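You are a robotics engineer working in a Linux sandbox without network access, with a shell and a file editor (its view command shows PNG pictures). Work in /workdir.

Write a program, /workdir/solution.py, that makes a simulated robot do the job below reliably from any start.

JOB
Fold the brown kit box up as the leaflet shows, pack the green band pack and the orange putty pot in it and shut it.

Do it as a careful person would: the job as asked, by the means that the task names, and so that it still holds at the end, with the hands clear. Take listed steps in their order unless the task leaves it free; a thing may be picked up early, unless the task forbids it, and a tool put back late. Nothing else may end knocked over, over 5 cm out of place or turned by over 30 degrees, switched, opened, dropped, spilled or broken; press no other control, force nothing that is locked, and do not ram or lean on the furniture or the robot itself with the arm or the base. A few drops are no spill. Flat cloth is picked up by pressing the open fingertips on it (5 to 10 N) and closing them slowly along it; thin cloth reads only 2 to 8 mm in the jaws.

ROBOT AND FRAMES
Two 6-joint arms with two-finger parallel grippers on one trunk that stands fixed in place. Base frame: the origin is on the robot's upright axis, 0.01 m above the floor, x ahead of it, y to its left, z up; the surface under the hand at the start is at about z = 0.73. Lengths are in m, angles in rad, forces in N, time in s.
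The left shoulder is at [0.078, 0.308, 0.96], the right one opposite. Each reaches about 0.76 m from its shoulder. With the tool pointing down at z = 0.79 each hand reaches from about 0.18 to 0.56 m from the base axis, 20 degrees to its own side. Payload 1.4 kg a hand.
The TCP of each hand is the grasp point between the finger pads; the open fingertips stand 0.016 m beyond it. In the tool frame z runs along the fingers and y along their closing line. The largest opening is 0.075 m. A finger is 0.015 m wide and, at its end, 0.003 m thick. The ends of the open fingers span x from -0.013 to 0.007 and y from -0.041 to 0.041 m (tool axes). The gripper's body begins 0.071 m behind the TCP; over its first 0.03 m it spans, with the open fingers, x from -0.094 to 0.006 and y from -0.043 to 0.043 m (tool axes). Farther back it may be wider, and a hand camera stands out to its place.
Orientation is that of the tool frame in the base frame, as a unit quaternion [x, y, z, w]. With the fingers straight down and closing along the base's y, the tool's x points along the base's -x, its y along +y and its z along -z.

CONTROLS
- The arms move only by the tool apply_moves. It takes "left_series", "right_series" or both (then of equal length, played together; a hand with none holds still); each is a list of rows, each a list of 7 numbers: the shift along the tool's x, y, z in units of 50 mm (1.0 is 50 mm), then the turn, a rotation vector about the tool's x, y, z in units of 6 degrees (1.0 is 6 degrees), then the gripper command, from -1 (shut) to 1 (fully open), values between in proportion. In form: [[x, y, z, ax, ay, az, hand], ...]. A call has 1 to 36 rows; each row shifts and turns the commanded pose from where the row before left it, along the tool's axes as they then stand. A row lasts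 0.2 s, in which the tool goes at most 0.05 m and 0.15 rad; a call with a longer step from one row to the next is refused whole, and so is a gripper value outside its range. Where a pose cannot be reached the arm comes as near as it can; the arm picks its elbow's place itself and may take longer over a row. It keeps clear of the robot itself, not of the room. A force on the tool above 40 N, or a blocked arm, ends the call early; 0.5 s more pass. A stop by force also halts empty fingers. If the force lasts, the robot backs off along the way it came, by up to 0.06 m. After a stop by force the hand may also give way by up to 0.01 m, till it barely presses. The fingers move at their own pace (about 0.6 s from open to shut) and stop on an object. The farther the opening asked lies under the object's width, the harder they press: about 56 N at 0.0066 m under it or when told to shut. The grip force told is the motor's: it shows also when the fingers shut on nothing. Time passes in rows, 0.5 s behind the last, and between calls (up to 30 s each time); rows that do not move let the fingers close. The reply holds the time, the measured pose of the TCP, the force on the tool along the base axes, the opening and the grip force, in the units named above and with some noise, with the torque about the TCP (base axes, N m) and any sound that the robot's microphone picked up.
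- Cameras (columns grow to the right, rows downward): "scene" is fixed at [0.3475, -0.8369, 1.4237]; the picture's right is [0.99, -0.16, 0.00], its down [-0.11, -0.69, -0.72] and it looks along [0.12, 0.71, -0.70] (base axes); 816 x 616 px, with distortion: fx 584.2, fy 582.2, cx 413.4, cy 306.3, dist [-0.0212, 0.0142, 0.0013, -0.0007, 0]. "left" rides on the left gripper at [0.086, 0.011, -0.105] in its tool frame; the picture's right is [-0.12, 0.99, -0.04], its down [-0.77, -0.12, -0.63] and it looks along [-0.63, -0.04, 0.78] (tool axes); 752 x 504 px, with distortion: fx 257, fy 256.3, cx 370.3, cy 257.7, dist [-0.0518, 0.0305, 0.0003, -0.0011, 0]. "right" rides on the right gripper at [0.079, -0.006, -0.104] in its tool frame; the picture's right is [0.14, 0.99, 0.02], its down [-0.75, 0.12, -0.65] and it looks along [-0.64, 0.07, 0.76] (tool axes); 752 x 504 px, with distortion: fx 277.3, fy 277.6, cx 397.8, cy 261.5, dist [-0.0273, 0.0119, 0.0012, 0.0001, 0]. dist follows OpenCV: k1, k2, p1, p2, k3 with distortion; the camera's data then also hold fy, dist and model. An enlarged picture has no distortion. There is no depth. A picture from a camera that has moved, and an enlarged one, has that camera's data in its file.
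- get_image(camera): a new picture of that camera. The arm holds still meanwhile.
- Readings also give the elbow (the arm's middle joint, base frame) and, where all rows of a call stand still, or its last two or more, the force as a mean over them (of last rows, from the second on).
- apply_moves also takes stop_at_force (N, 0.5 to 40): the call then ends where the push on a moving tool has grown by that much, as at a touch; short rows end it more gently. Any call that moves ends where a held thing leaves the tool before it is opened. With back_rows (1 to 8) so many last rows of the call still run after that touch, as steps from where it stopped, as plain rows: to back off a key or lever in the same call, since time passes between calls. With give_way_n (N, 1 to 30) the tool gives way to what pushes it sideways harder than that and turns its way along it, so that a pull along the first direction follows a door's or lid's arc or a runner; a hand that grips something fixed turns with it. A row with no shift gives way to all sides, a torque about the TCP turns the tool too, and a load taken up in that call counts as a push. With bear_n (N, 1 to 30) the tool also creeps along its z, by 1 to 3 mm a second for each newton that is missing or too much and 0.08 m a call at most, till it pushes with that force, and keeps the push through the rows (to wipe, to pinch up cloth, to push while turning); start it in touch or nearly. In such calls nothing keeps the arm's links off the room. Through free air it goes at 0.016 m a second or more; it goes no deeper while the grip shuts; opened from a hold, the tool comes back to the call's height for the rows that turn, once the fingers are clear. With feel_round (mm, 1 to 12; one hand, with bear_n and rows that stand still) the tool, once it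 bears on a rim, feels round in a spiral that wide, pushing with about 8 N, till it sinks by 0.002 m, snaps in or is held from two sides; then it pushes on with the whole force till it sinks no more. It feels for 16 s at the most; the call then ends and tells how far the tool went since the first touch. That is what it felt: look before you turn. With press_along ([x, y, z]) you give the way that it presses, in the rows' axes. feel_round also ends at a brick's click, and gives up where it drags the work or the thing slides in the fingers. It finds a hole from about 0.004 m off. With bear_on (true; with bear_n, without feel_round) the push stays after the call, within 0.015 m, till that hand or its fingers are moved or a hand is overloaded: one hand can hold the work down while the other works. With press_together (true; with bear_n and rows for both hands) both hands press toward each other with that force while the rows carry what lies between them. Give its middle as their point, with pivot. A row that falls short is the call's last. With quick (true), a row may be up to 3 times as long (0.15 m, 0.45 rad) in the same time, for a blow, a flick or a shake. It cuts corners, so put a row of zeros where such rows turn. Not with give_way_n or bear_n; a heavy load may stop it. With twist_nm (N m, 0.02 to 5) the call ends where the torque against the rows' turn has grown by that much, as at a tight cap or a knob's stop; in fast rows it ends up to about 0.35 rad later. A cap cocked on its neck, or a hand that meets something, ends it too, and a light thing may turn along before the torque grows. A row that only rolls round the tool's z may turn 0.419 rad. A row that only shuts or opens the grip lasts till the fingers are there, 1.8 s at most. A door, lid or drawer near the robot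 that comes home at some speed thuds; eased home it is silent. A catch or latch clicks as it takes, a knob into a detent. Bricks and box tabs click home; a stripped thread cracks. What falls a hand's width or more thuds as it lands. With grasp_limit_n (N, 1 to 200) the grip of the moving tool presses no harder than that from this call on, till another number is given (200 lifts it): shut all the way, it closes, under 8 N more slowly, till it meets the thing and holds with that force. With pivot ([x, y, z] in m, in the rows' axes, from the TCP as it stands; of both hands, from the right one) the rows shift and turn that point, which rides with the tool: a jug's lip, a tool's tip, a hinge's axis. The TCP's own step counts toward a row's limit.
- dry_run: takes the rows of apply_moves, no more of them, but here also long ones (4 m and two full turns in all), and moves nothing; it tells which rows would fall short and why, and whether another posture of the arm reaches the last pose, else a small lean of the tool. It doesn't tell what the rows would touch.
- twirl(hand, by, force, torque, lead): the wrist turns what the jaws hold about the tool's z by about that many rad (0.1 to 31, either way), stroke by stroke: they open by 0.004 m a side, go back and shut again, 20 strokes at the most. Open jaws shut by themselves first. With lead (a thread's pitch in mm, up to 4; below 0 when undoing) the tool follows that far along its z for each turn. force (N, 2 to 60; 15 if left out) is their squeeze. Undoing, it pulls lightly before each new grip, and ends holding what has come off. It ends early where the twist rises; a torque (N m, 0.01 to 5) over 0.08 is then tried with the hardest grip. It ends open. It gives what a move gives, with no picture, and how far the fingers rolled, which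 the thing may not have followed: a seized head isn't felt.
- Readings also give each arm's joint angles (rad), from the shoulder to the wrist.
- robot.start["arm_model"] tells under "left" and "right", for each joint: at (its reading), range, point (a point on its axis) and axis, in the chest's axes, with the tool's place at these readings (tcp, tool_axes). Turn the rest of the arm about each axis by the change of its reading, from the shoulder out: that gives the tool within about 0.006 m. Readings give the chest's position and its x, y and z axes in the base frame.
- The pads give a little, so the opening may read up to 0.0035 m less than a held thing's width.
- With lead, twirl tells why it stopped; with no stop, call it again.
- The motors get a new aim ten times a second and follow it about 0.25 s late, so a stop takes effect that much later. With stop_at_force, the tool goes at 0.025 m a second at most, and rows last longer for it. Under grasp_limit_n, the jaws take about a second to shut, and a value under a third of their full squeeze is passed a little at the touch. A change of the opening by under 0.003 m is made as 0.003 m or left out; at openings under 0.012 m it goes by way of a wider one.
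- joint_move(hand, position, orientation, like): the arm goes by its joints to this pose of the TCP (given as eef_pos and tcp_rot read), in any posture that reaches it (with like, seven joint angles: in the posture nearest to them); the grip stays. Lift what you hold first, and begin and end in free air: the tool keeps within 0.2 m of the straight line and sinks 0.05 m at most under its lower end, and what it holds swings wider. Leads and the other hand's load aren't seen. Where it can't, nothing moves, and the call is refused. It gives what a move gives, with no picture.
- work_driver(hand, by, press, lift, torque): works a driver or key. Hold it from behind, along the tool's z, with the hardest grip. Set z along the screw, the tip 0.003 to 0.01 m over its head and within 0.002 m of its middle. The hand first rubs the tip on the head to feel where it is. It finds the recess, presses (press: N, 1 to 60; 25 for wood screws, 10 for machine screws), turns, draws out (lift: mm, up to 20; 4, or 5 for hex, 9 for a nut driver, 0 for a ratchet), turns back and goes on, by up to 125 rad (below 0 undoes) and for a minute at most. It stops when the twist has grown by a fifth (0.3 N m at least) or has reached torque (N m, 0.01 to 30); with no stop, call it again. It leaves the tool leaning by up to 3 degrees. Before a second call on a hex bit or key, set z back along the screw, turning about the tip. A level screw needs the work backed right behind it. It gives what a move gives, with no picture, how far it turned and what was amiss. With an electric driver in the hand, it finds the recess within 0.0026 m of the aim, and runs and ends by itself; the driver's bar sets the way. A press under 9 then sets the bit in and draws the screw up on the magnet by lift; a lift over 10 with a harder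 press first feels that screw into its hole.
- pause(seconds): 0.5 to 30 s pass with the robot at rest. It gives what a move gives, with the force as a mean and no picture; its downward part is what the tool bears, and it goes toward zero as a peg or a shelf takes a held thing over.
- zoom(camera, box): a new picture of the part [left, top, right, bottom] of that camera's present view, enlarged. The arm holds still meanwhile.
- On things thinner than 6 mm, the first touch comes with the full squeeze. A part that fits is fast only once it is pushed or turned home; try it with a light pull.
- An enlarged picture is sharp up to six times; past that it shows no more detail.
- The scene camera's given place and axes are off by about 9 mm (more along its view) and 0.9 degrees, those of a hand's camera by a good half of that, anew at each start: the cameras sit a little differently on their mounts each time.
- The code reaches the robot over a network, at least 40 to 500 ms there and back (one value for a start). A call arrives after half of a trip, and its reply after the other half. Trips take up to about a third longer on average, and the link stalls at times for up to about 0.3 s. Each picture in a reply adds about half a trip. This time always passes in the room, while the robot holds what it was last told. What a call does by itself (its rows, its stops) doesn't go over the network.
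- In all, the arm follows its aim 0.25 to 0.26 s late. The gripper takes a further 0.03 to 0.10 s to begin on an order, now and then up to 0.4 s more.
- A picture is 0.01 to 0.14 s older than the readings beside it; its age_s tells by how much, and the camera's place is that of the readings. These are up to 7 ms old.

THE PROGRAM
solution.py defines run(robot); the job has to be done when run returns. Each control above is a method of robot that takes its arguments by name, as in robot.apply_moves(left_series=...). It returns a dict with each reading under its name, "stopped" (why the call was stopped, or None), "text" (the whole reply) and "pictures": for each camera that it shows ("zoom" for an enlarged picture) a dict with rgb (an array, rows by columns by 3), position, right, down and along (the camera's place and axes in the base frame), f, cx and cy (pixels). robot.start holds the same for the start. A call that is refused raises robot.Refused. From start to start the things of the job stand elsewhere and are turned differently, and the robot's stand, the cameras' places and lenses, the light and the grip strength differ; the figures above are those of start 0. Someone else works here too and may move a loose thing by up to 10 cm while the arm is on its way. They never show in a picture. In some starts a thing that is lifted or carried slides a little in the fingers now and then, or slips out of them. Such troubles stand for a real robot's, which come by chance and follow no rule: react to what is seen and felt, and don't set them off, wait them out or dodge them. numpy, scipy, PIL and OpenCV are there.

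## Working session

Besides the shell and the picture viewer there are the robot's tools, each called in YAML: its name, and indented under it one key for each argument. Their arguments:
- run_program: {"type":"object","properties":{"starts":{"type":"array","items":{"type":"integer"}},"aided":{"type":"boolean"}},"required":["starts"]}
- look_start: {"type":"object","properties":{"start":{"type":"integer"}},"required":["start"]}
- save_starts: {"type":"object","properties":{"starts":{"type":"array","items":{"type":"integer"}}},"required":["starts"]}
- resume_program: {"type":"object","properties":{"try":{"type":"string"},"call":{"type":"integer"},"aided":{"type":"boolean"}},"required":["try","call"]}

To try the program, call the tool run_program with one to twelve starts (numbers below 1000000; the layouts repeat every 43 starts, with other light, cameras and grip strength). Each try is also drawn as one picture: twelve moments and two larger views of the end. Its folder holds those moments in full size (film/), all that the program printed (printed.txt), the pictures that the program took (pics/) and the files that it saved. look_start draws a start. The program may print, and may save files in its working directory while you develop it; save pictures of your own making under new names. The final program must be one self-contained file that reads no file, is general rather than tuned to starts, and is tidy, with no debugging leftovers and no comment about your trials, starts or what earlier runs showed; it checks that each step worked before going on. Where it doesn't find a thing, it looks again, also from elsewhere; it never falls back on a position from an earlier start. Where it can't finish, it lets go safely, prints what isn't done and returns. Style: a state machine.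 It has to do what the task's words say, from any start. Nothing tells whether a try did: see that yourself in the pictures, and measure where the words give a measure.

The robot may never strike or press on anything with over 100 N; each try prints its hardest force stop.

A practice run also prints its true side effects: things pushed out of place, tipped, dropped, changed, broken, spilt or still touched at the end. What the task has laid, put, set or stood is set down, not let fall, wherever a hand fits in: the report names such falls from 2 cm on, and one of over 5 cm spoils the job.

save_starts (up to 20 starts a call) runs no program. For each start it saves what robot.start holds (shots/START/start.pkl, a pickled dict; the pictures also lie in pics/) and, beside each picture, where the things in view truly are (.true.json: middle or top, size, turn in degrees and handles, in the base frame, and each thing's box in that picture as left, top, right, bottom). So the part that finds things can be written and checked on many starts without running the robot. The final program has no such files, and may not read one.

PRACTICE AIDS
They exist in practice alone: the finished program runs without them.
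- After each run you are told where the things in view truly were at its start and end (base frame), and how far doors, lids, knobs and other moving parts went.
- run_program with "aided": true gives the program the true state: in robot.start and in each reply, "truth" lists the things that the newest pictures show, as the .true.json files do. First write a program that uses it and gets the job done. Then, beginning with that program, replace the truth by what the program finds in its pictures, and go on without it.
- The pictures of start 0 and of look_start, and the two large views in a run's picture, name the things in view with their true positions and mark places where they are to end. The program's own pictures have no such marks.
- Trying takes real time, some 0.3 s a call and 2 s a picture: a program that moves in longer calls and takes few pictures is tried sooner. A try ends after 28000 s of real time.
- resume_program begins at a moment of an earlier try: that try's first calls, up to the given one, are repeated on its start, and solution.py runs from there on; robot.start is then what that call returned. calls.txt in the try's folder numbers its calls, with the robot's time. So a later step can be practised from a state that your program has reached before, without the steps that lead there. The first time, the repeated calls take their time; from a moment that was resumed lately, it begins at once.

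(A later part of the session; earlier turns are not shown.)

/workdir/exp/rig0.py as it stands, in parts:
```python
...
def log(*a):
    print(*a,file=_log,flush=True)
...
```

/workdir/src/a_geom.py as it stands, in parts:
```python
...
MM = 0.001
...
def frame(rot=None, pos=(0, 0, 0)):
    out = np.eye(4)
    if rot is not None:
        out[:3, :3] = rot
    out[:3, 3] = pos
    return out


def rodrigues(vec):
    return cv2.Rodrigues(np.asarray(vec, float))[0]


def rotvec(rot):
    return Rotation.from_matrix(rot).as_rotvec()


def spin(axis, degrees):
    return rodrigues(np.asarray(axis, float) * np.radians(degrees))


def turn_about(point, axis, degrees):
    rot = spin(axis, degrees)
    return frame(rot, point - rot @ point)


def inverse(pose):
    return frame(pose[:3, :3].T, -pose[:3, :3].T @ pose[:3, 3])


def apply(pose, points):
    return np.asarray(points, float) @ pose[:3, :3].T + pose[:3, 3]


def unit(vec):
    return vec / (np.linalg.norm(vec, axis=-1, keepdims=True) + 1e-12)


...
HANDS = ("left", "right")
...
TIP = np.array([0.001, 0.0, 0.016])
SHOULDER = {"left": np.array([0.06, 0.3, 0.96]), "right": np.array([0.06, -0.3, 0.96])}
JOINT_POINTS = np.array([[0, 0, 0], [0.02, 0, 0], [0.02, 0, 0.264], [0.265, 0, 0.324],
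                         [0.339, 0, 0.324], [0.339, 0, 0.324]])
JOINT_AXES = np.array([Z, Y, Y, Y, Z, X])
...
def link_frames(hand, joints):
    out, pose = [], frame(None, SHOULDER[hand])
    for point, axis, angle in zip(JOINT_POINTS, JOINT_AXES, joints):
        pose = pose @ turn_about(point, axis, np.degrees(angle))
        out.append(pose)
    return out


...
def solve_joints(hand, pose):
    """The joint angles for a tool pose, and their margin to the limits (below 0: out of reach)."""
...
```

View /workdir/tmp/m.png

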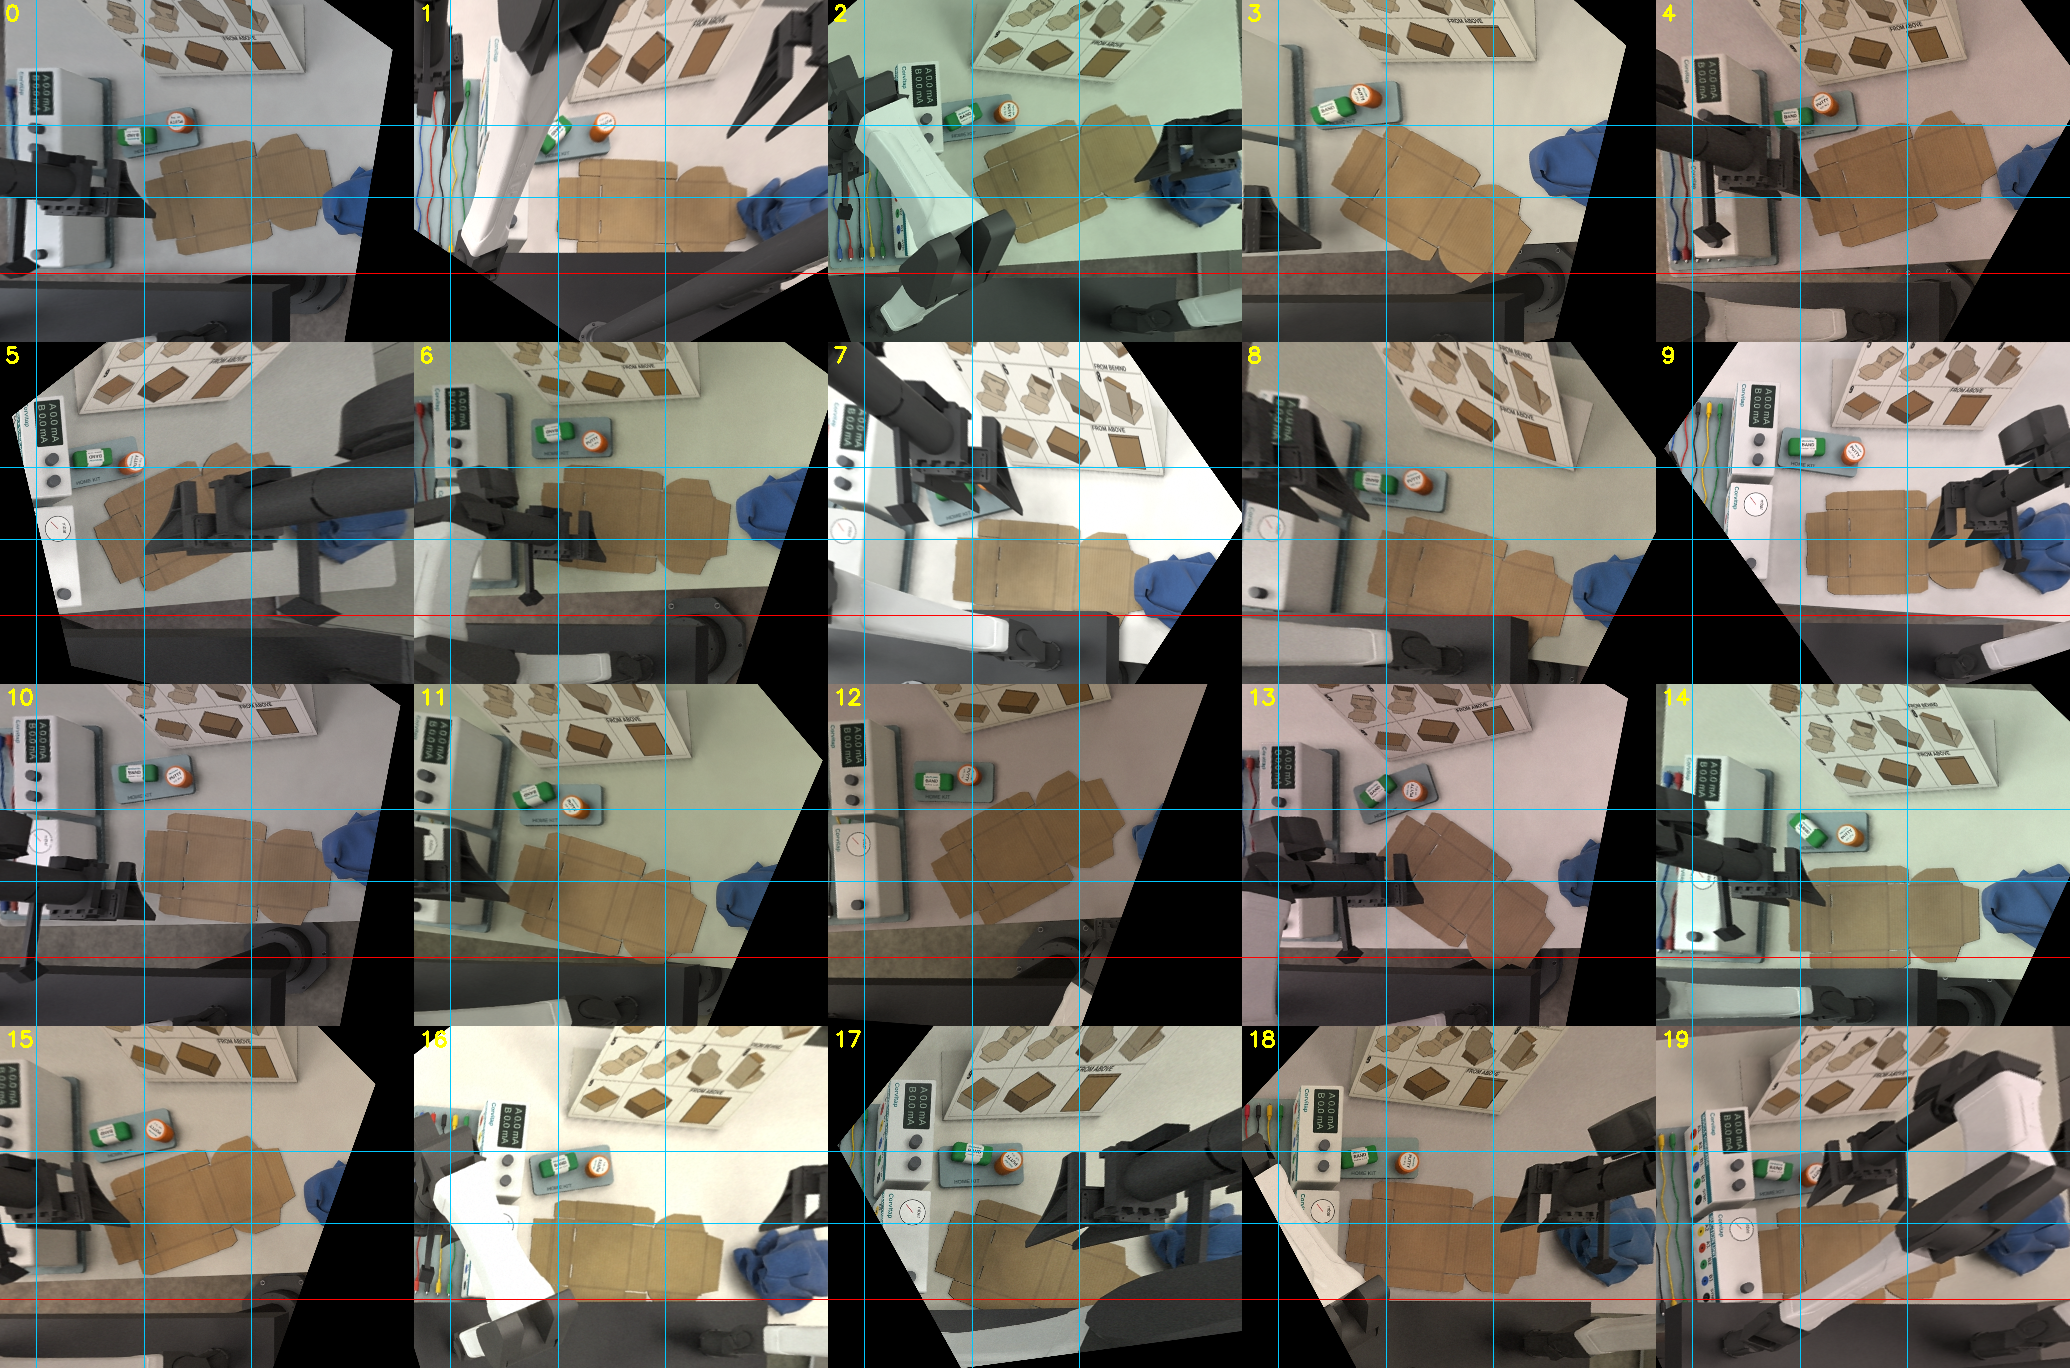

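```bash
cd /workdir; cat > src/b_box.py <<'EOF'


# ----------------------------------------------------------------------------
# The box: origin in the middle of its floor, y to the front wall, x to the far side
# ----------------------------------------------------------------------------

HALF_CARD = 1.5 * MM


class Panel:
    """A stiff panel of the blank: its hinge and its outline, in mm, as the blank lies flat."""

    def __init__(self, parent, hinge, outward, outline):
        self.parent = parent
        self.outward = np.asarray(outward, float)
        self.hinge = self.outward * hinge * MM
        self.axis = np.cross(self.outward, Z)
        points = np.array([(x, y, 0.0) for x, y in outline]) * MM
        area = np.cross(points, np.roll(points, -1, 0))[:, 2].sum()
        self.outline = points if area > 0 else points[::-1]


def make_panels():
    def mirrored(half):
        return half + [(-x, y) for x, y in half[::-1]]

    def flipped(points, sx, sy=1):
        return [(sx * x, sy * y) for x, y in points]

    side = [(91.5, -78), (143.2, -78), (143.2, 78), (91.5, 78)]
    ear = [(94.6, 78), (141.5, 78), (141.5, 117), (131.4, 137), (94.6, 137)]
    wing = [(87.2, -140.7), (93.3, -140.9), (103.5, -147.5), (116, -161), (124.6, -174.7),
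            (132.5, -190), (132.5, -263.5), (87.2, -281.5)]
    panels = {
        "floor": Panel(None, 0, Y, mirrored([(91.5, -81.5), (91.5, 81.5)])),
        "front": Panel("floor", 81.5, Y, mirrored([(91.3, 81.5), (91.3, 134.5)])),
        "rim": Panel("front", 134.5, Y, mirrored([(87.6, 134.5), (87.6, 141.4)])),
        "inner": Panel("rim", 141.4, Y, mirrored([(87.6, 141.4), (84.5, 189.8)])),
        "back": Panel("floor", 81.5, -Y, mirrored([(91.3, -81.5), (91.3, -134.6)])),
        "lid": Panel("back", 134.6, -Y, mirrored([(87.2, -134.6), (87.2, -287.3)])),
        "flap": Panel("lid", 287.3, -Y, mirrored([(83.3, -287.3), (71.3, -333)])),
    }
    for name, sx in (("near", -1), ("far", 1)):
        panels[name] = Panel("floor", 91.5, sx * X, flipped(side, sx))
        panels[name + " front ear"] = Panel(name, 78, Y, flipped(ear, sx))
        panels[name + " back ear"] = Panel(name, 78, -Y, flipped(ear, sx, -1))
        panels[name + " wing"] = Panel("lid", 87.2, sx * X, flipped(wing, sx))
    return panels


PANELS = make_panels()
HINGES = [name for name in PANELS if name != "floor"]


def panel_frames(angles):
    """For each panel, the move from its place in the flat blank to its folded place."""
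    frames = {"floor": np.eye(4)}
    for name in HINGES:
        panel = PANELS[name]
        frames[name] = frames[panel.parent] @ turn_about(panel.hinge, panel.axis, angles[name])
    return frames
EOF
cat > tmp/flat.py <<'EOF'
exec(open('/workdir/src/a_geom.py').read()+open('/workdir/src/b_box.py').read())
import pickle,glob,sys
np.set_printoptions(precision=2,suppress=True,linewidth=200)
half=[(0,189.8),(33,189.8),(34.5,192.8),(64.5,192.8),(66,189.8),(84.5,189.8),(87.6,141.4),(87.6,134.5),(94.6,137),(131.4,137),(141.5,117),(141.5,78),(143.2,78),(143.2,-78),(141.5,-78),(141.5,-117),(131.4,-137),(94.6,-137),(93.3,-140.9),(103.5,-147.5),(116,-161),(124.6,-174.7),(132.5,-190),(132.5,-263.5),(88.8,-281),(88.5,-288.5),(83,-289),(71.3,-333),(0,-333)]
OUT=np.array([(x,y,0) for x,y in half+[(-x,y) for x,y in half[-2:0:-1]]])[::-1]*MM
pts=[];nor=[];eid=[]
for i,(a,b) in enumerate(zip(OUT,np.roll(OUT,-1,0))):
    L=np.linalg.norm(b-a)
    if L<.012: continue
    n=int(L/.004)
    for t in (np.arange(n)+.5)/n: pts.append(a+(b-a)*t);nor.append(np.cross(unit(b-a),Z));eid.append(i)
pts=np.array(pts);nor=np.array(nor);eid=np.array(eid)
class Cam:
    def __init__(s,p):
        s.rgb=p['rgb'];u,_,v=np.linalg.svd(np.array([p['right'],p['down'],p['along']]).T);s.pose=frame(u@v,p['position']);s.f=np.array([p['f'],p.get('fy',p['f'])]);s.c=np.array([p['cx'],p['cy']]);s.d=p.get('dist',np.zeros(5))
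    def px(s,P):
        z=np.maximum(P[...,2:],1e-3);xy=np.clip(P[...,:2]/z,-3,3);x,y=xy[...,0],xy[...,1];r=x*x+y*y;k1,k2,p1,p2,k3=s.d;g=1+r*(k1+r*(k2+r*k3))
        return np.stack([x*g+2*p1*x*y+p2*(r+2*x*x),y*g+p1*(r+2*y*y)+2*p2*x*y],-1)*s.f+s.c
def samp(im,uv): return cv2.remap(im,uv[...,0].astype('f4'),uv[...,1].astype('f4'),cv2.INTER_LINEAR)
def fit(cam,T):
    L=np.log(cv2.GaussianBlur(cam.rgb.astype('f4'),(0,0),.7)+8)
    H,W=L.shape[:2]
    for rad in [45,30,20,12,8,4,3,3]:
        c=inverse(T)[:3,3];P=pts.copy();P[:,2]=np.where(((c-pts)*nor).sum(1)>0,-1,1)*HALF_CARD
        Pc=apply(T,P);uv=cam.px(Pc);t=cam.px(apply(T,P+np.cross(Z,nor)*1e-4))-uv;n=unit(np.c_[t[:,1],-t[:,0]]);n*=np.sign(((cam.px(apply(T,P+nor*1e-4))-uv)*n).sum(1))[:,None]
        ok=(Pc[:,2]>.02)&(uv>3).all(1)&(uv<[W-4,H-4]).all(1)
        k=np.arange(-rad-4,rad+5);S=samp(L,uv[:,None]+n[:,None]*k[None,:,None])
        ch=S[...,0]-S[...,2];st=ch[:,:-8]-ch[:,8:];gb=(np.exp(S[:,5:-3,2])-np.exp(S[:,3:-5,2]))/np.exp(S[:,8:,2])
        sc=gb*(st>.15)*(st<1.2)*(S[:,8:,2]>S[:,:-8,2]+.1)
        j=sc[:,1:-1].argmax(1)+1;i=np.arange(len(j));a,b,cc=gb[i,j-1],gb[i,j],gb[i,j+1]
        off=j-rad+np.clip(.5*(a-cc)/np.minimum(a-2*b+cc,-1e-6),-1,1);ok&=sc[i,j]>.08
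        tgt=uv+n*off[:,None]
        for it in range(4):
            Pc=apply(T,P);r=((tgt-cam.px(Pc))*n).sum(1)
            J=np.stack([((cam.px(Pc+d*1e-5)-cam.px(Pc))*n).sum(1)*1e5 for d in [X,Y,Z]+[np.cross(a,Pc) for a in (X,Y,Z)]],1)
            w=ok/(1+(r/max(.5,rad/6))**2)**2
            d=np.linalg.solve(J.T@(J*w[:,None])+np.diag([1e4]*3+[300]*3)*(rad/6)**2,J.T@(w*r));T=frame(rodrigues(d[3:]),d[:3])@T
    inl=ok&(abs(r)<1)
    info=J.T@(J*w[:,None])
    mm=r/np.abs(((cam.px(apply(T,P+nor*1e-3))-uv)*n).sum(1)+1e-9)
    return T,inl,r,tgt,ok,info,mm
if __name__=='__main__':
  res={};ims=[];E=[]
  for d in ['005_start0','005_start7','005_start11']:
    res[d]=[]
    for f in sorted(glob.glob(f'/workdir/runs/{d}/look*.pkl')):
        o=pickle.load(open(f,'rb'));cam=Cam(o['pic']);b=[t for t in o['truth'] if t['name']=='brown kit box'][0]
        B=frame(spin(Z,b['yaw']-180),b['centre'])
        T,inl,r,tgt,ok,info,mm=fit(cam,inverse(cam.pose)@B)
        h=o['hand'];tool=frame(Rotation.from_quat(o['r'][h+'_tcp_rot']).as_matrix(),o['r'][h+'_eef_pos'])
        tt=B@inverse(T)@inverse(cam.pose)@tool
        if d=='005_start0' and len(res[d])%2==0: print(h,inl.sum(),ok.sum(),round(r[inl].std(),2),(apply(tt,TIP)-apply(tool,TIP))*1000,np.degrees(rotvec(tt[:3,:3]@tool[:3,:3].T)),np.degrees(solve_joints(h,tt)[0]-solve_joints(h,tool)[0]),o['r'][h+'_joint angles'])
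        res[d].append(dict(h=h,T=T,info=info,n=inl.sum(),nok=ok.sum(),cam=cam.pose,tool=tool,B=B,r=o['r'],cmd=o['cmd'][h],f=f))
        if inl.sum()>150: E+=[(e,m) for e,m,k in zip(eid,mm,ok) if k]
        if len(res[d])%15==1:
            im=cam.rgb[...,::-1].copy()
            for p,k in zip(tgt[ok],inl[ok]): cv2.circle(im,tuple(int(round(x)) for x in p),1,(0,255,0) if k else (0,0,255))
            ims.append(cv2.resize(im,None,fx=.6,fy=.6,interpolation=cv2.INTER_AREA))
  pickle.dump(res,open('/workdir/tmp/cal.pkl','wb'))
  cv2.imwrite('/workdir/tmp/m.png',np.vstack([np.hstack(ims[i:i+4]) for i in range(0,12,4)]))
  E=np.array(E);print([(tuple((OUT[e,:2]*1000).round().astype(int).tolist()),round(float(np.median(E[E[:,0]==e,1])),1)) for e in np.unique(eid)])
EOF
python3 tmp/flat.py
```

```text
left 280 296 0.31 [-2.79  7.26 -4.15] [ 1.2   1.42 -0.84] [ 0.57  0.63 -0.35  1.98 -0.52  1.37] [0.749, 0.489, 0.0, 1.635, 0.677, 1.278, -0.586]
left 165 172 0.26 [ 7.6  14.1  -5.14] [ 1.79  1.63 -0.48] [ 1.69  0.21  0.55  1.56 -0.83  2.13] [1.154, 1.14, 0.0, 0.675, 1.26, 1.571, -1.485]
left 294 333 0.39 [-5.51  2.43 -1.98] [ 1.37  1.56 -0.78] [-0.24  1.29 -1.82  2.71 -0.04  0.55] [0.695, 0.787, 0.0, 1.051, 1.121, 1.382, 0.307]
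left 296 333 0.4 [-5.45  2.38 -1.78] [ 1.27  1.54 -0.74] [-0.22  1.19 -1.69  2.59 -0.09  0.52] [0.691, 0.789, 0.0, 1.044, 1.119, 1.37, 0.305]
left 268 294 0.4 [ 0.28  7.   -3.02] [ 1.11  2.03 -0.38] [ 0.98  1.21 -1.41  2.44 -0.79  1.36] [0.86, 0.668, 0.0, 1.395, 1.061, 1.525, -1.48]
left 282 327 0.37 [-0.38  7.   -1.47] [ 0.76  1.66 -0.39] [ 0.88  0.95 -1.22  2.41 -0.55  1.33] [0.735, 0.716, 0.0, 1.384, 1.021, 1.271, -1.393]
left 286 300 0.4 [ 1.21 -0.16  2.83] [ 0.35  0.96 -0.22] [ 0.11  1.41 -2.84  2.72 -0.23  0.46] [0.602, 0.86, 0.0, 1.168, 1.183, 0.894, 0.389]
left 254 281 0.36 [-0.53  7.34 -9.66] [ 1.7   1.87 -0.91] [ 0.91  1.03 -0.58  1.92 -1.07  1.5 ] [0.838, 0.583, 0.0, 1.838, 0.201, 1.677, -1.522]
left 227 252 0.42 [-5.82  3.89  3.3 ] [ 0.93  1.74 -0.27] [ 0.08  0.49 -1.78  3.43 -0.    0.4 ] [0.45, 0.93, 0.0, 0.972, 0.998, 1.138, 0.419]
left 190 195 0.25 [ 4.34  8.38 -6.24] [ 0.89  1.7  -0.45] [ 1.68  1.86 -1.41  2.57 -0.77  2.36] [0.784, 0.394, 0.0, 1.702, 0.913, 1.058, -1.819]
left 183 191 0.25 [ 2.37  6.89 -6.52] [ 0.74  1.77 -0.62] [ 1.39  1.79 -1.18  2.29 -0.88  2.23] [0.78, 0.398, 0.0, 1.696, 0.927, 1.054, -1.824]
left 257 274 0.34 [ 4.85 10.2  -2.61] [ 1.3   1.92 -0.43] [ 1.63  1.08 -1.25  2.51 -0.91  2.06] [0.998, 0.688, 0.0, 1.311, 1.11, 1.482, -1.326]
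left 286 295 0.36 [ 2.11  9.41 -9.42] [ 1.89  1.6  -0.83] [ 1.24  0.99 -0.28  1.78 -1.09  1.78] [0.984, 0.445, 0.0, 1.695, 0.553, 1.562, -1.368]
left 213 225 0.22 [ 5.22 10.8  -5.79] [ 1.51  1.77 -0.75] [ 1.79  0.75 -0.22  1.71 -1.14  2.41] [1.072, 0.51, 0.0, 1.539, 0.934, 1.555, -1.477]
left 265 324 0.32 [-1.44  4.26 -3.19] [ 1.8   1.36 -0.71] [ 0.13  2.81 -4.45  3.96 -0.01  0.84] [0.923, 1.031, 0.0, 0.799, 1.276, 1.487, 0.951]
right 152 156 0.32 [12.23  0.58 -7.96] [-0.45  3.48 -1.52] [ 0.01  5.33 -6.9   4.04 -0.09  1.91] [-0.026, 0.796, 0.0, 1.552, 1.056, 1.021, 0.586]
right 232 233 0.34 [ 10.91  -2.66 -11.97] [-0.65  3.86 -1.36] [-0.21  5.24 -4.36  1.93 -0.61  1.69] [-0.079, 0.44, 0.0, 2.094, 0.857, 0.935, 1.096]
right 182 193 0.37 [11.77 -1.39 -7.31] [ 0.47  3.68 -1.89] [-0.96  6.51 -5.98  3.15  0.57  0.97] [0.049, 0.185, 0.0, 2.258, 0.607, 1.597, 0.454]
right 183 195 0.37 [11.96 -1.37 -6.97] [ 0.49  3.54 -1.77] [-0.95  6.38 -5.9   3.06  0.58  0.86] [0.052, 0.178, 0.0, 2.262, 0.6, 1.6, 0.447]
right 159 162 0.16 [-5.43  3.91 -9.22] [-0.57  4.15 -1.42] [ 0.41  4.   -3.37  3.36  0.76  1.82] [0.309, 0.415, 0.0, 1.922, 0.785, 1.508, -1.18]
right 143 145 0.26 [ 7.31  1.49 -6.83] [-1.58  4.23 -1.12] [-0.64  7.04 -8.72  6.08  0.56  0.4 ] [0.473, 0.637, 0.0, 1.307, 1.318, 1.36, -0.281]
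right 183 187 0.2 [  2.02  -7.29 -11.86] [-0.56  3.35 -1.37] [-0.71  4.33 -4.79  3.57 -0.68  0.78] [-0.056, 0.796, 0.0, 1.098, 1.342, 1.29, 1.386]
right 152 152 0.17 [-0.71  6.1  -7.15] [-0.29  3.96 -1.67] [ 0.36  4.82 -3.87  2.72  1.11  1.91] [0.283, 0.307, 0.0, 2.121, 0.815, 1.471, -0.958]
right 177 233 0.33 [ 9.75 -1.92 -9.13] [-0.87  2.79 -1.68] [-1.02  5.45 -5.64  3.14  0.08  0.65] [0.307, 0.538, 0.0, 1.787, 0.932, 1.613, 0.267]
right 196 197 0.26 [ -5.45  -6.49 -12.99] [-1.48  3.21 -1.75] [-0.64  3.63 -2.86  3.28  0.57  1.13] [0.531, 0.857, 0.0, 1.377, 1.108, 2.07, -1.374]
right 198 199 0.26 [ -5.51  -5.13 -14.18] [-1.63  3.33 -1.43] [-0.43  3.92 -3.09  3.38  0.47  1.05] [0.527, 0.867, 0.0, 1.374, 1.098, 2.086, -1.391]
right 192 232 0.32 [10.56  0.52 -9.37] [-0.2   2.83 -1.21] [-0.43  5.58 -5.08  2.31  0.21  0.78] [0.143, 0.34, 0.0, 1.943, 0.846, 1.545, 0.264]
right 170 196 0.31 [  3.06 -12.84 -11.43] [-0.94  3.27 -1.12] [-1.54  4.22 -4.47  3.57 -0.44 -0.46] [0.155, 0.6, 0.0, 1.478, 0.969, 1.672, 1.471]
right 154 154 0.18 [-6.3   9.26 -1.45] [-0.48  4.9  -0.7 ] [ 1.25  3.32 -4.28  4.62  0.72  2.26] [0.206, 0.532, 0.0, 1.737, 0.909, 0.998, -1.365]
right 155 174 0.21 [ 1.48 12.   -7.23] [ 0.56  3.92 -0.95] [ 1.08  4.98 -6.53  4.83  0.65  2.23] [0.099, 0.634, 0.0, 1.363, 0.962, 1.325, -0.55]
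[((-34, 193), 0.0), ((-66, 190), 0.1), ((-84, 190), 0.1), ((-95, 137), -0.6), ((-131, 137), -0.6), ((-142, 117), -0.3), ((-143, 78), 0.0), ((-142, -78), 0.0), ((-142, -117), 0.2), ((-131, -137), 0.1), ((-93, -141), 0.3), ((-104, -148), 0.3), ((-116, -161), -0.1), ((-125, -175), -0.4), ((-132, -190), -0.4), ((-132, -264), -0.1), ((-83, -289), -0.7), ((-71, -333), 0.3), ((0, -333), 0.3), ((71, -333), -0.5), ((89, -281), -0.2), ((132, -264), -0.6), ((132, -190), -0.4), ((125, -175), -0.0), ((116, -161), 0.5), ((104, -148), 0.4), ((95, -137), 0.1), ((131, -137), 0.2), ((142, -117), 0.0), ((143, -78), 0.0), ((142, 78), -0.3), ((142, 117), -0.4), ((131, 137), -0.4), ((88, 141), 0.1), ((84, 190), 0.2), ((64, 193), 0.1), ((33, 190), 0.1), ((0, 190), 0.1)]
```

View /workdir/tmp/m.png

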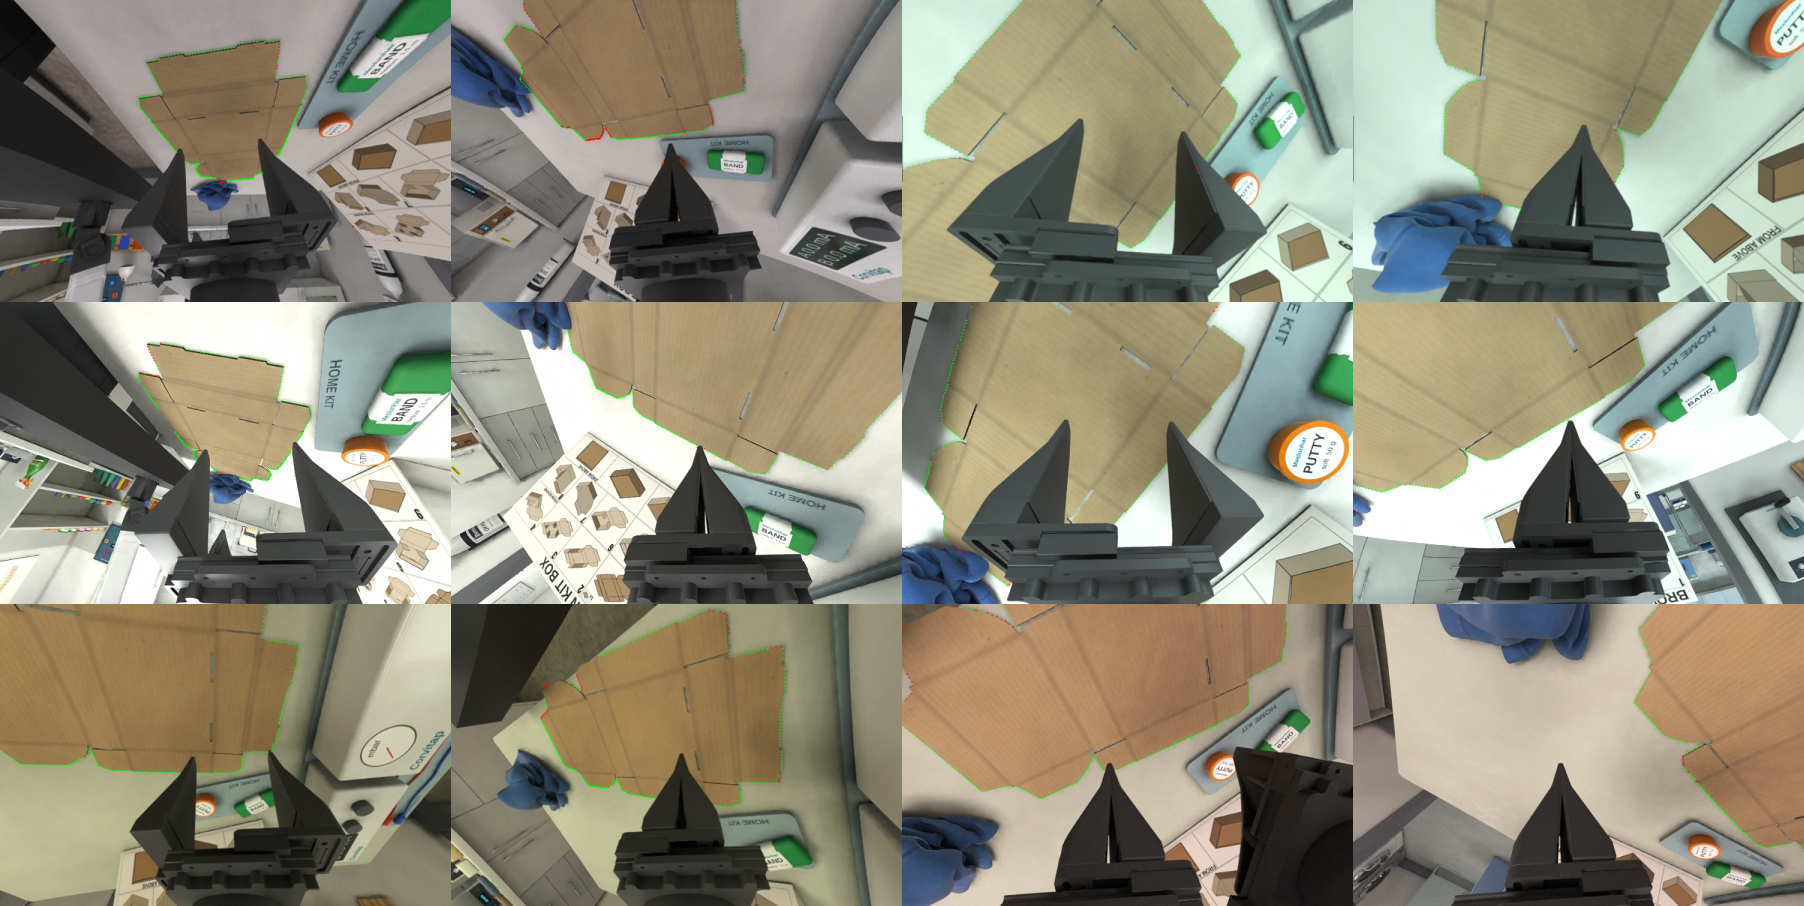

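```bash
cd /workdir; cat > tmp/cal.py <<'EOF'
exec(open('/workdir/src/a_geom.py').read())
import pickle
from scipy.optimize import least_squares
np.set_printoptions(precision=2,suppress=True,linewidth=200)
res=pickle.load(open('/workdir/tmp/cal.pkl','rb'))
MASS=[(1,1.5,[.02,0,.13]),(2,1.0,[.14,0,.32]),(3,.47,[.32,0,.38]),(4,.4,[.34,0,.33]),(5,.6,[.42,0,.32])]
def grav(h,q):
    F=link_frames(h,q);t=np.zeros(6)
    for j in range(6):
        p=apply(F[j],JOINT_POINTS[j]);a=F[j][:3,:3]@JOINT_AXES[j]
        for l,m,c in MASS:
            if l>=j: t[j]+=a@np.cross(apply(F[l],c)-p,[0,0,-9.8*m])
    return t
tw=lambda d:frame(rodrigues(d[3:]),d[:3])
for d,L in res.items():
  for h in HANDS:
    D=[o for o in L if o['h']==h and o['n']>110 and o['n']>.75*o['nok']]
    for o in D:
        j=np.array(o['r'][h+'_joint angles']);s=-1 if h=='left' else 1
        o['q']=q=np.array([s*j[0],j[1],j[3]-np.pi/2,j[4],-s*(j[5]-np.pi/2),s*j[6]]);o['g']=grav(h,q);o['F']=link_frames(h,q);o['dq']=solve_joints(h,o['cmd'])[0]-q
        # error twist of the camera, in camera frame
        E=o['T']@inverse(o['B'])@o['cam'];o['e']=np.r_[E[:3,3],rotvec(E[:3,:3])]
        Ci=inverse(o['cam'])
        def col(p,a): p=apply(Ci,p);a=Ci[:3,:3]@a;return -np.r_[np.cross(p,a),a]
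        def tr(a): return -np.r_[Ci[:3,:3]@a,0,0,0]
        J=np.array([col(apply(o['F'][k],JOINT_POINTS[k]),o['F'][k][:3,:3]@JOINT_AXES[k]) for k in range(6)]).T
        o['blk']=dict(off=(J,.03),cam=(np.eye(6),.008),box=(np.array([tr(X),tr(Y),tr(Z),col(o['B'][:3,3],Z)*10]).T,.0005),sag=(J*o['g'],.01),back=(J*np.tanh(o['dq']/.002),.005),gs=(J*np.tanh(o['g']/.02),.005),gain=(J*(q-[0,.7,0,1,0,0]),.02),sin=(np.c_[J*np.sin(q),J*np.cos(q)],.02),
           link=(np.array([c for k in range(6) for a in (X,Y,Z) for c in (tr(o['F'][k][:3,:3]@a),5*col(apply(o['F'][k],JOINT_POINTS[k]),o['F'][k][:3,:3]@a))]).T,.001),base=(np.array([tr(a) for a in (X,Y,Z)]+[col(SHOULDER[h],a)*3 for a in (X,Y)]).T,.003))
        tp=apply(Ci@o['tool'],TIP);o['Jt']=o['cam'][:3,:3]@np.c_[np.eye(3),np.array([np.cross(a,tp) for a in (X,Y,Z)]).T]
        o['W']=np.linalg.inv(np.linalg.inv(o['info'])*2+np.diag([.0002]*3+[.001]*3)**2)
    print(d,h,len(D))
    for use in ['off cam box','off cam box sag','off cam box sag back','off cam box sag gs','off cam box sag gain','off cam box sag link base','off cam box sag back gs gain','off cam box sag back gs sin link base']:
        u=use.split();A=[np.hstack([o['blk'][k][0]*o['blk'][k][1] for k in u]) for o in D]
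        N=sum(a.T@o['W']@a for a,o in zip(A,D))+np.eye(A[0].shape[1]);x=np.linalg.solve(N,sum(a.T@o['W']@o['e'] for a,o in zip(A,D)))
        R=[o['e']-a@x for a,o in zip(A,D)]
        print('   ',use.ljust(38),(np.array([o['Jt']@r for r,o in zip(R,D)]).std(0)*1000),'chi',round(np.mean([r@o['W']@r for r,o in zip(R,D)])/6,2))
        if use.endswith('gs gain'):
            i=0;s=''
            for k in u: n=D[0]['blk'][k][0].shape[1];s+=f"{k} {(x[i:i+n]*D[0]['blk'][k][1]*1000).round(0).astype(int).tolist()} ";i+=n
    print('      ',s)
EOF
python3 tmp/cal.py
```

```text
005_start0 left 29
    off cam box                            [1.41 1.42 1.32] chi 6.17
    off cam box sag                        [1.48 1.2  1.38] chi 5.27
    off cam box sag back                   [1.49 1.17 1.32] chi 4.95
    off cam box sag gs                     [1.46 1.2  1.38] chi 5.11
    off cam box sag gain                   [1.04 1.02 1.3 ] chi 3.78
    off cam box sag link base              [0.86 0.95 0.96] chi 2.48
    off cam box sag back gs gain           [0.98 1.05 1.2 ] chi 3.13
    off cam box sag back gs sin link base  [0.71 0.81 0.78] chi 1.58
       off [-7, 65, -51, 27, -12, 20] cam [4, 0, 5, 4, 0, -2] box [1, -2, 0, 0] sag [0, -3, 5, 22, -11, 0] back [-1, -1, 0, -1, 0, -1] gs [0, 2, -1, 1, 3, -8] gain [-24, 13, -1, 12, -5, -1] 
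005_start0 right 30
    off cam box                            [1.59 2.   1.54] chi 10.35
    off cam box sag                        [1.34 1.77 1.52] chi 6.86
    off cam box sag back                   [1.32 1.76 1.51] chi 6.42
    off cam box sag gs                     [1.31 1.77 1.53] chi 6.73
    off cam box sag gain                   [1.16 1.29 1.5 ] chi 6.95
    off cam box sag link base              [1.01 0.91 0.86] chi 1.94
    off cam box sag back gs gain           [1.15 1.29 1.51] chi 6.29
    off cam box sag back gs sin link base  [1.02 0.85 0.84] chi 1.49
       off [-14, 33, -52, 66, 3, 27] cam [-2, -2, -13, 12, -4, -5] box [10, 3, -1, 2] sag [0, -2, 8, 7, -9, -1] back [-1, -1, 0, 0, -1, -3] gs [0, 1, -1, -2, -2, -9] gain [-16, 7, -3, -4, -9, 4] 
005_start7 left 30
    off cam box                            [1.54 1.72 1.52] chi 9.45
    off cam box sag                        [1.36 1.15 1.35] chi 5.26
    off cam box sag back                   [1.2  1.13 1.17] chi 4.27
    off cam box sag gs                     [1.37 1.15 1.35] chi 5.22
    off cam box sag gain                   [1.3  0.95 1.19] chi 4.53
    off cam box sag link base              [1.2  0.78 0.85] chi 2.4
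    off cam box sag back gs gain           [1.17 0.9  1.06] chi 3.59
    off cam box sag back gs sin link base  [1.   0.78 0.68] chi 1.66
       off [6, 13, -44, -12, 8, -102] cam [4, -6, 3, -10, -9, 2] box [0, -1, 0, -1] sag [0, -1, 14, 2, -1, 0] back [-2, -1, 1, 1, -1, 1] gs [0, 0, -1, 0, 0, -7] gain [-7, -5, -18, -11, 2, -1] 
005_start7 right 28
    off cam box                            [1.63 1.41 1.88] chi 9.57
    off cam box sag                        [1.52 1.53 1.39] chi 6.37
    off cam box sag back                   [1.49 1.51 1.38] chi 6.24
    off cam box sag gs                     [1.56 1.46 1.37] chi 5.71
    off cam box sag gain                   [1.57 1.45 1.66] chi 5.85
    off cam box sag link base              [1.53 1.29 0.72] chi 2.36
    off cam box sag back gs gain           [1.52 1.36 1.59] chi 4.92
    off cam box sag back gs sin link base  [1.46 1.09 0.65] chi 1.44
       off [4, -22, 53, -62, -24, 53] cam [-1, -4, -7, 18, 1, -4] box [0, 0, 0, 0] sag [0, 0, 0, 4, -2, 1] back [-1, -1, -1, 0, -1, 0] gs [0, -1, 1, 2, 4, 12] gain [1, 3, -17, -12, 16, -2] 
005_start11 left 30
    off cam box                            [1.44 1.43 1.38] chi 7.22
    off cam box sag                        [1.4  1.37 1.35] chi 6.3
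    off cam box sag back                   [1.45 1.19 1.28] chi 5.45
    off cam box sag gs                     [1.39 1.34 1.37] chi 6.18
    off cam box sag gain                   [1.17 1.16 1.39] chi 5.86
    off cam box sag link base              [0.97 1.   0.81] chi 2.74
    off cam box sag back gs gain           [1.16 0.94 1.33] chi 4.83
    off cam box sag back gs sin link base  [0.86 0.9  0.78] chi 1.79
       off [8, 39, -38, 26, 2, 4] cam [1, -1, 14, 3, -6, -4] box [2, -2, 0, -2] sag [0, -1, 5, 4, -28, 0] back [0, -2, -2, -1, -1, -1] gs [0, 1, -1, 1, 1, -7] gain [-19, -3, 2, 2, -5, 0] 
005_start11 right 19
    off cam box                            [1.2  1.12 1.04] chi 3.14
    off cam box sag                        [1.27 1.17 1.18] chi 2.6
    off cam box sag back                   [1.24 1.37 1.29] chi 2.05
    off cam box sag gs                     [1.32 1.14 1.12] chi 2.35
    off cam box sag gain                   [1.29 1.16 1.15] chi 2.17
    off cam box sag link base              [1.41 1.15 0.86] chi 1.14
    off cam box sag back gs gain           [1.24 1.3  1.17] chi 1.71
    off cam box sag back gs sin link base  [1.04 0.98 0.76] chi 0.54
       off [-5, 26, -27, 14, 18, -29] cam [0, 1, 5, -5, -7, -2] box [1, 1, 0, 0] sag [0, -2, 4, -3, -11, 0] back [0, 1, -6, -6, -2, 0] gs [0, 0, -1, 0, 3, 0] gain [-3, 19, -3, -8, 2, -1] 
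```

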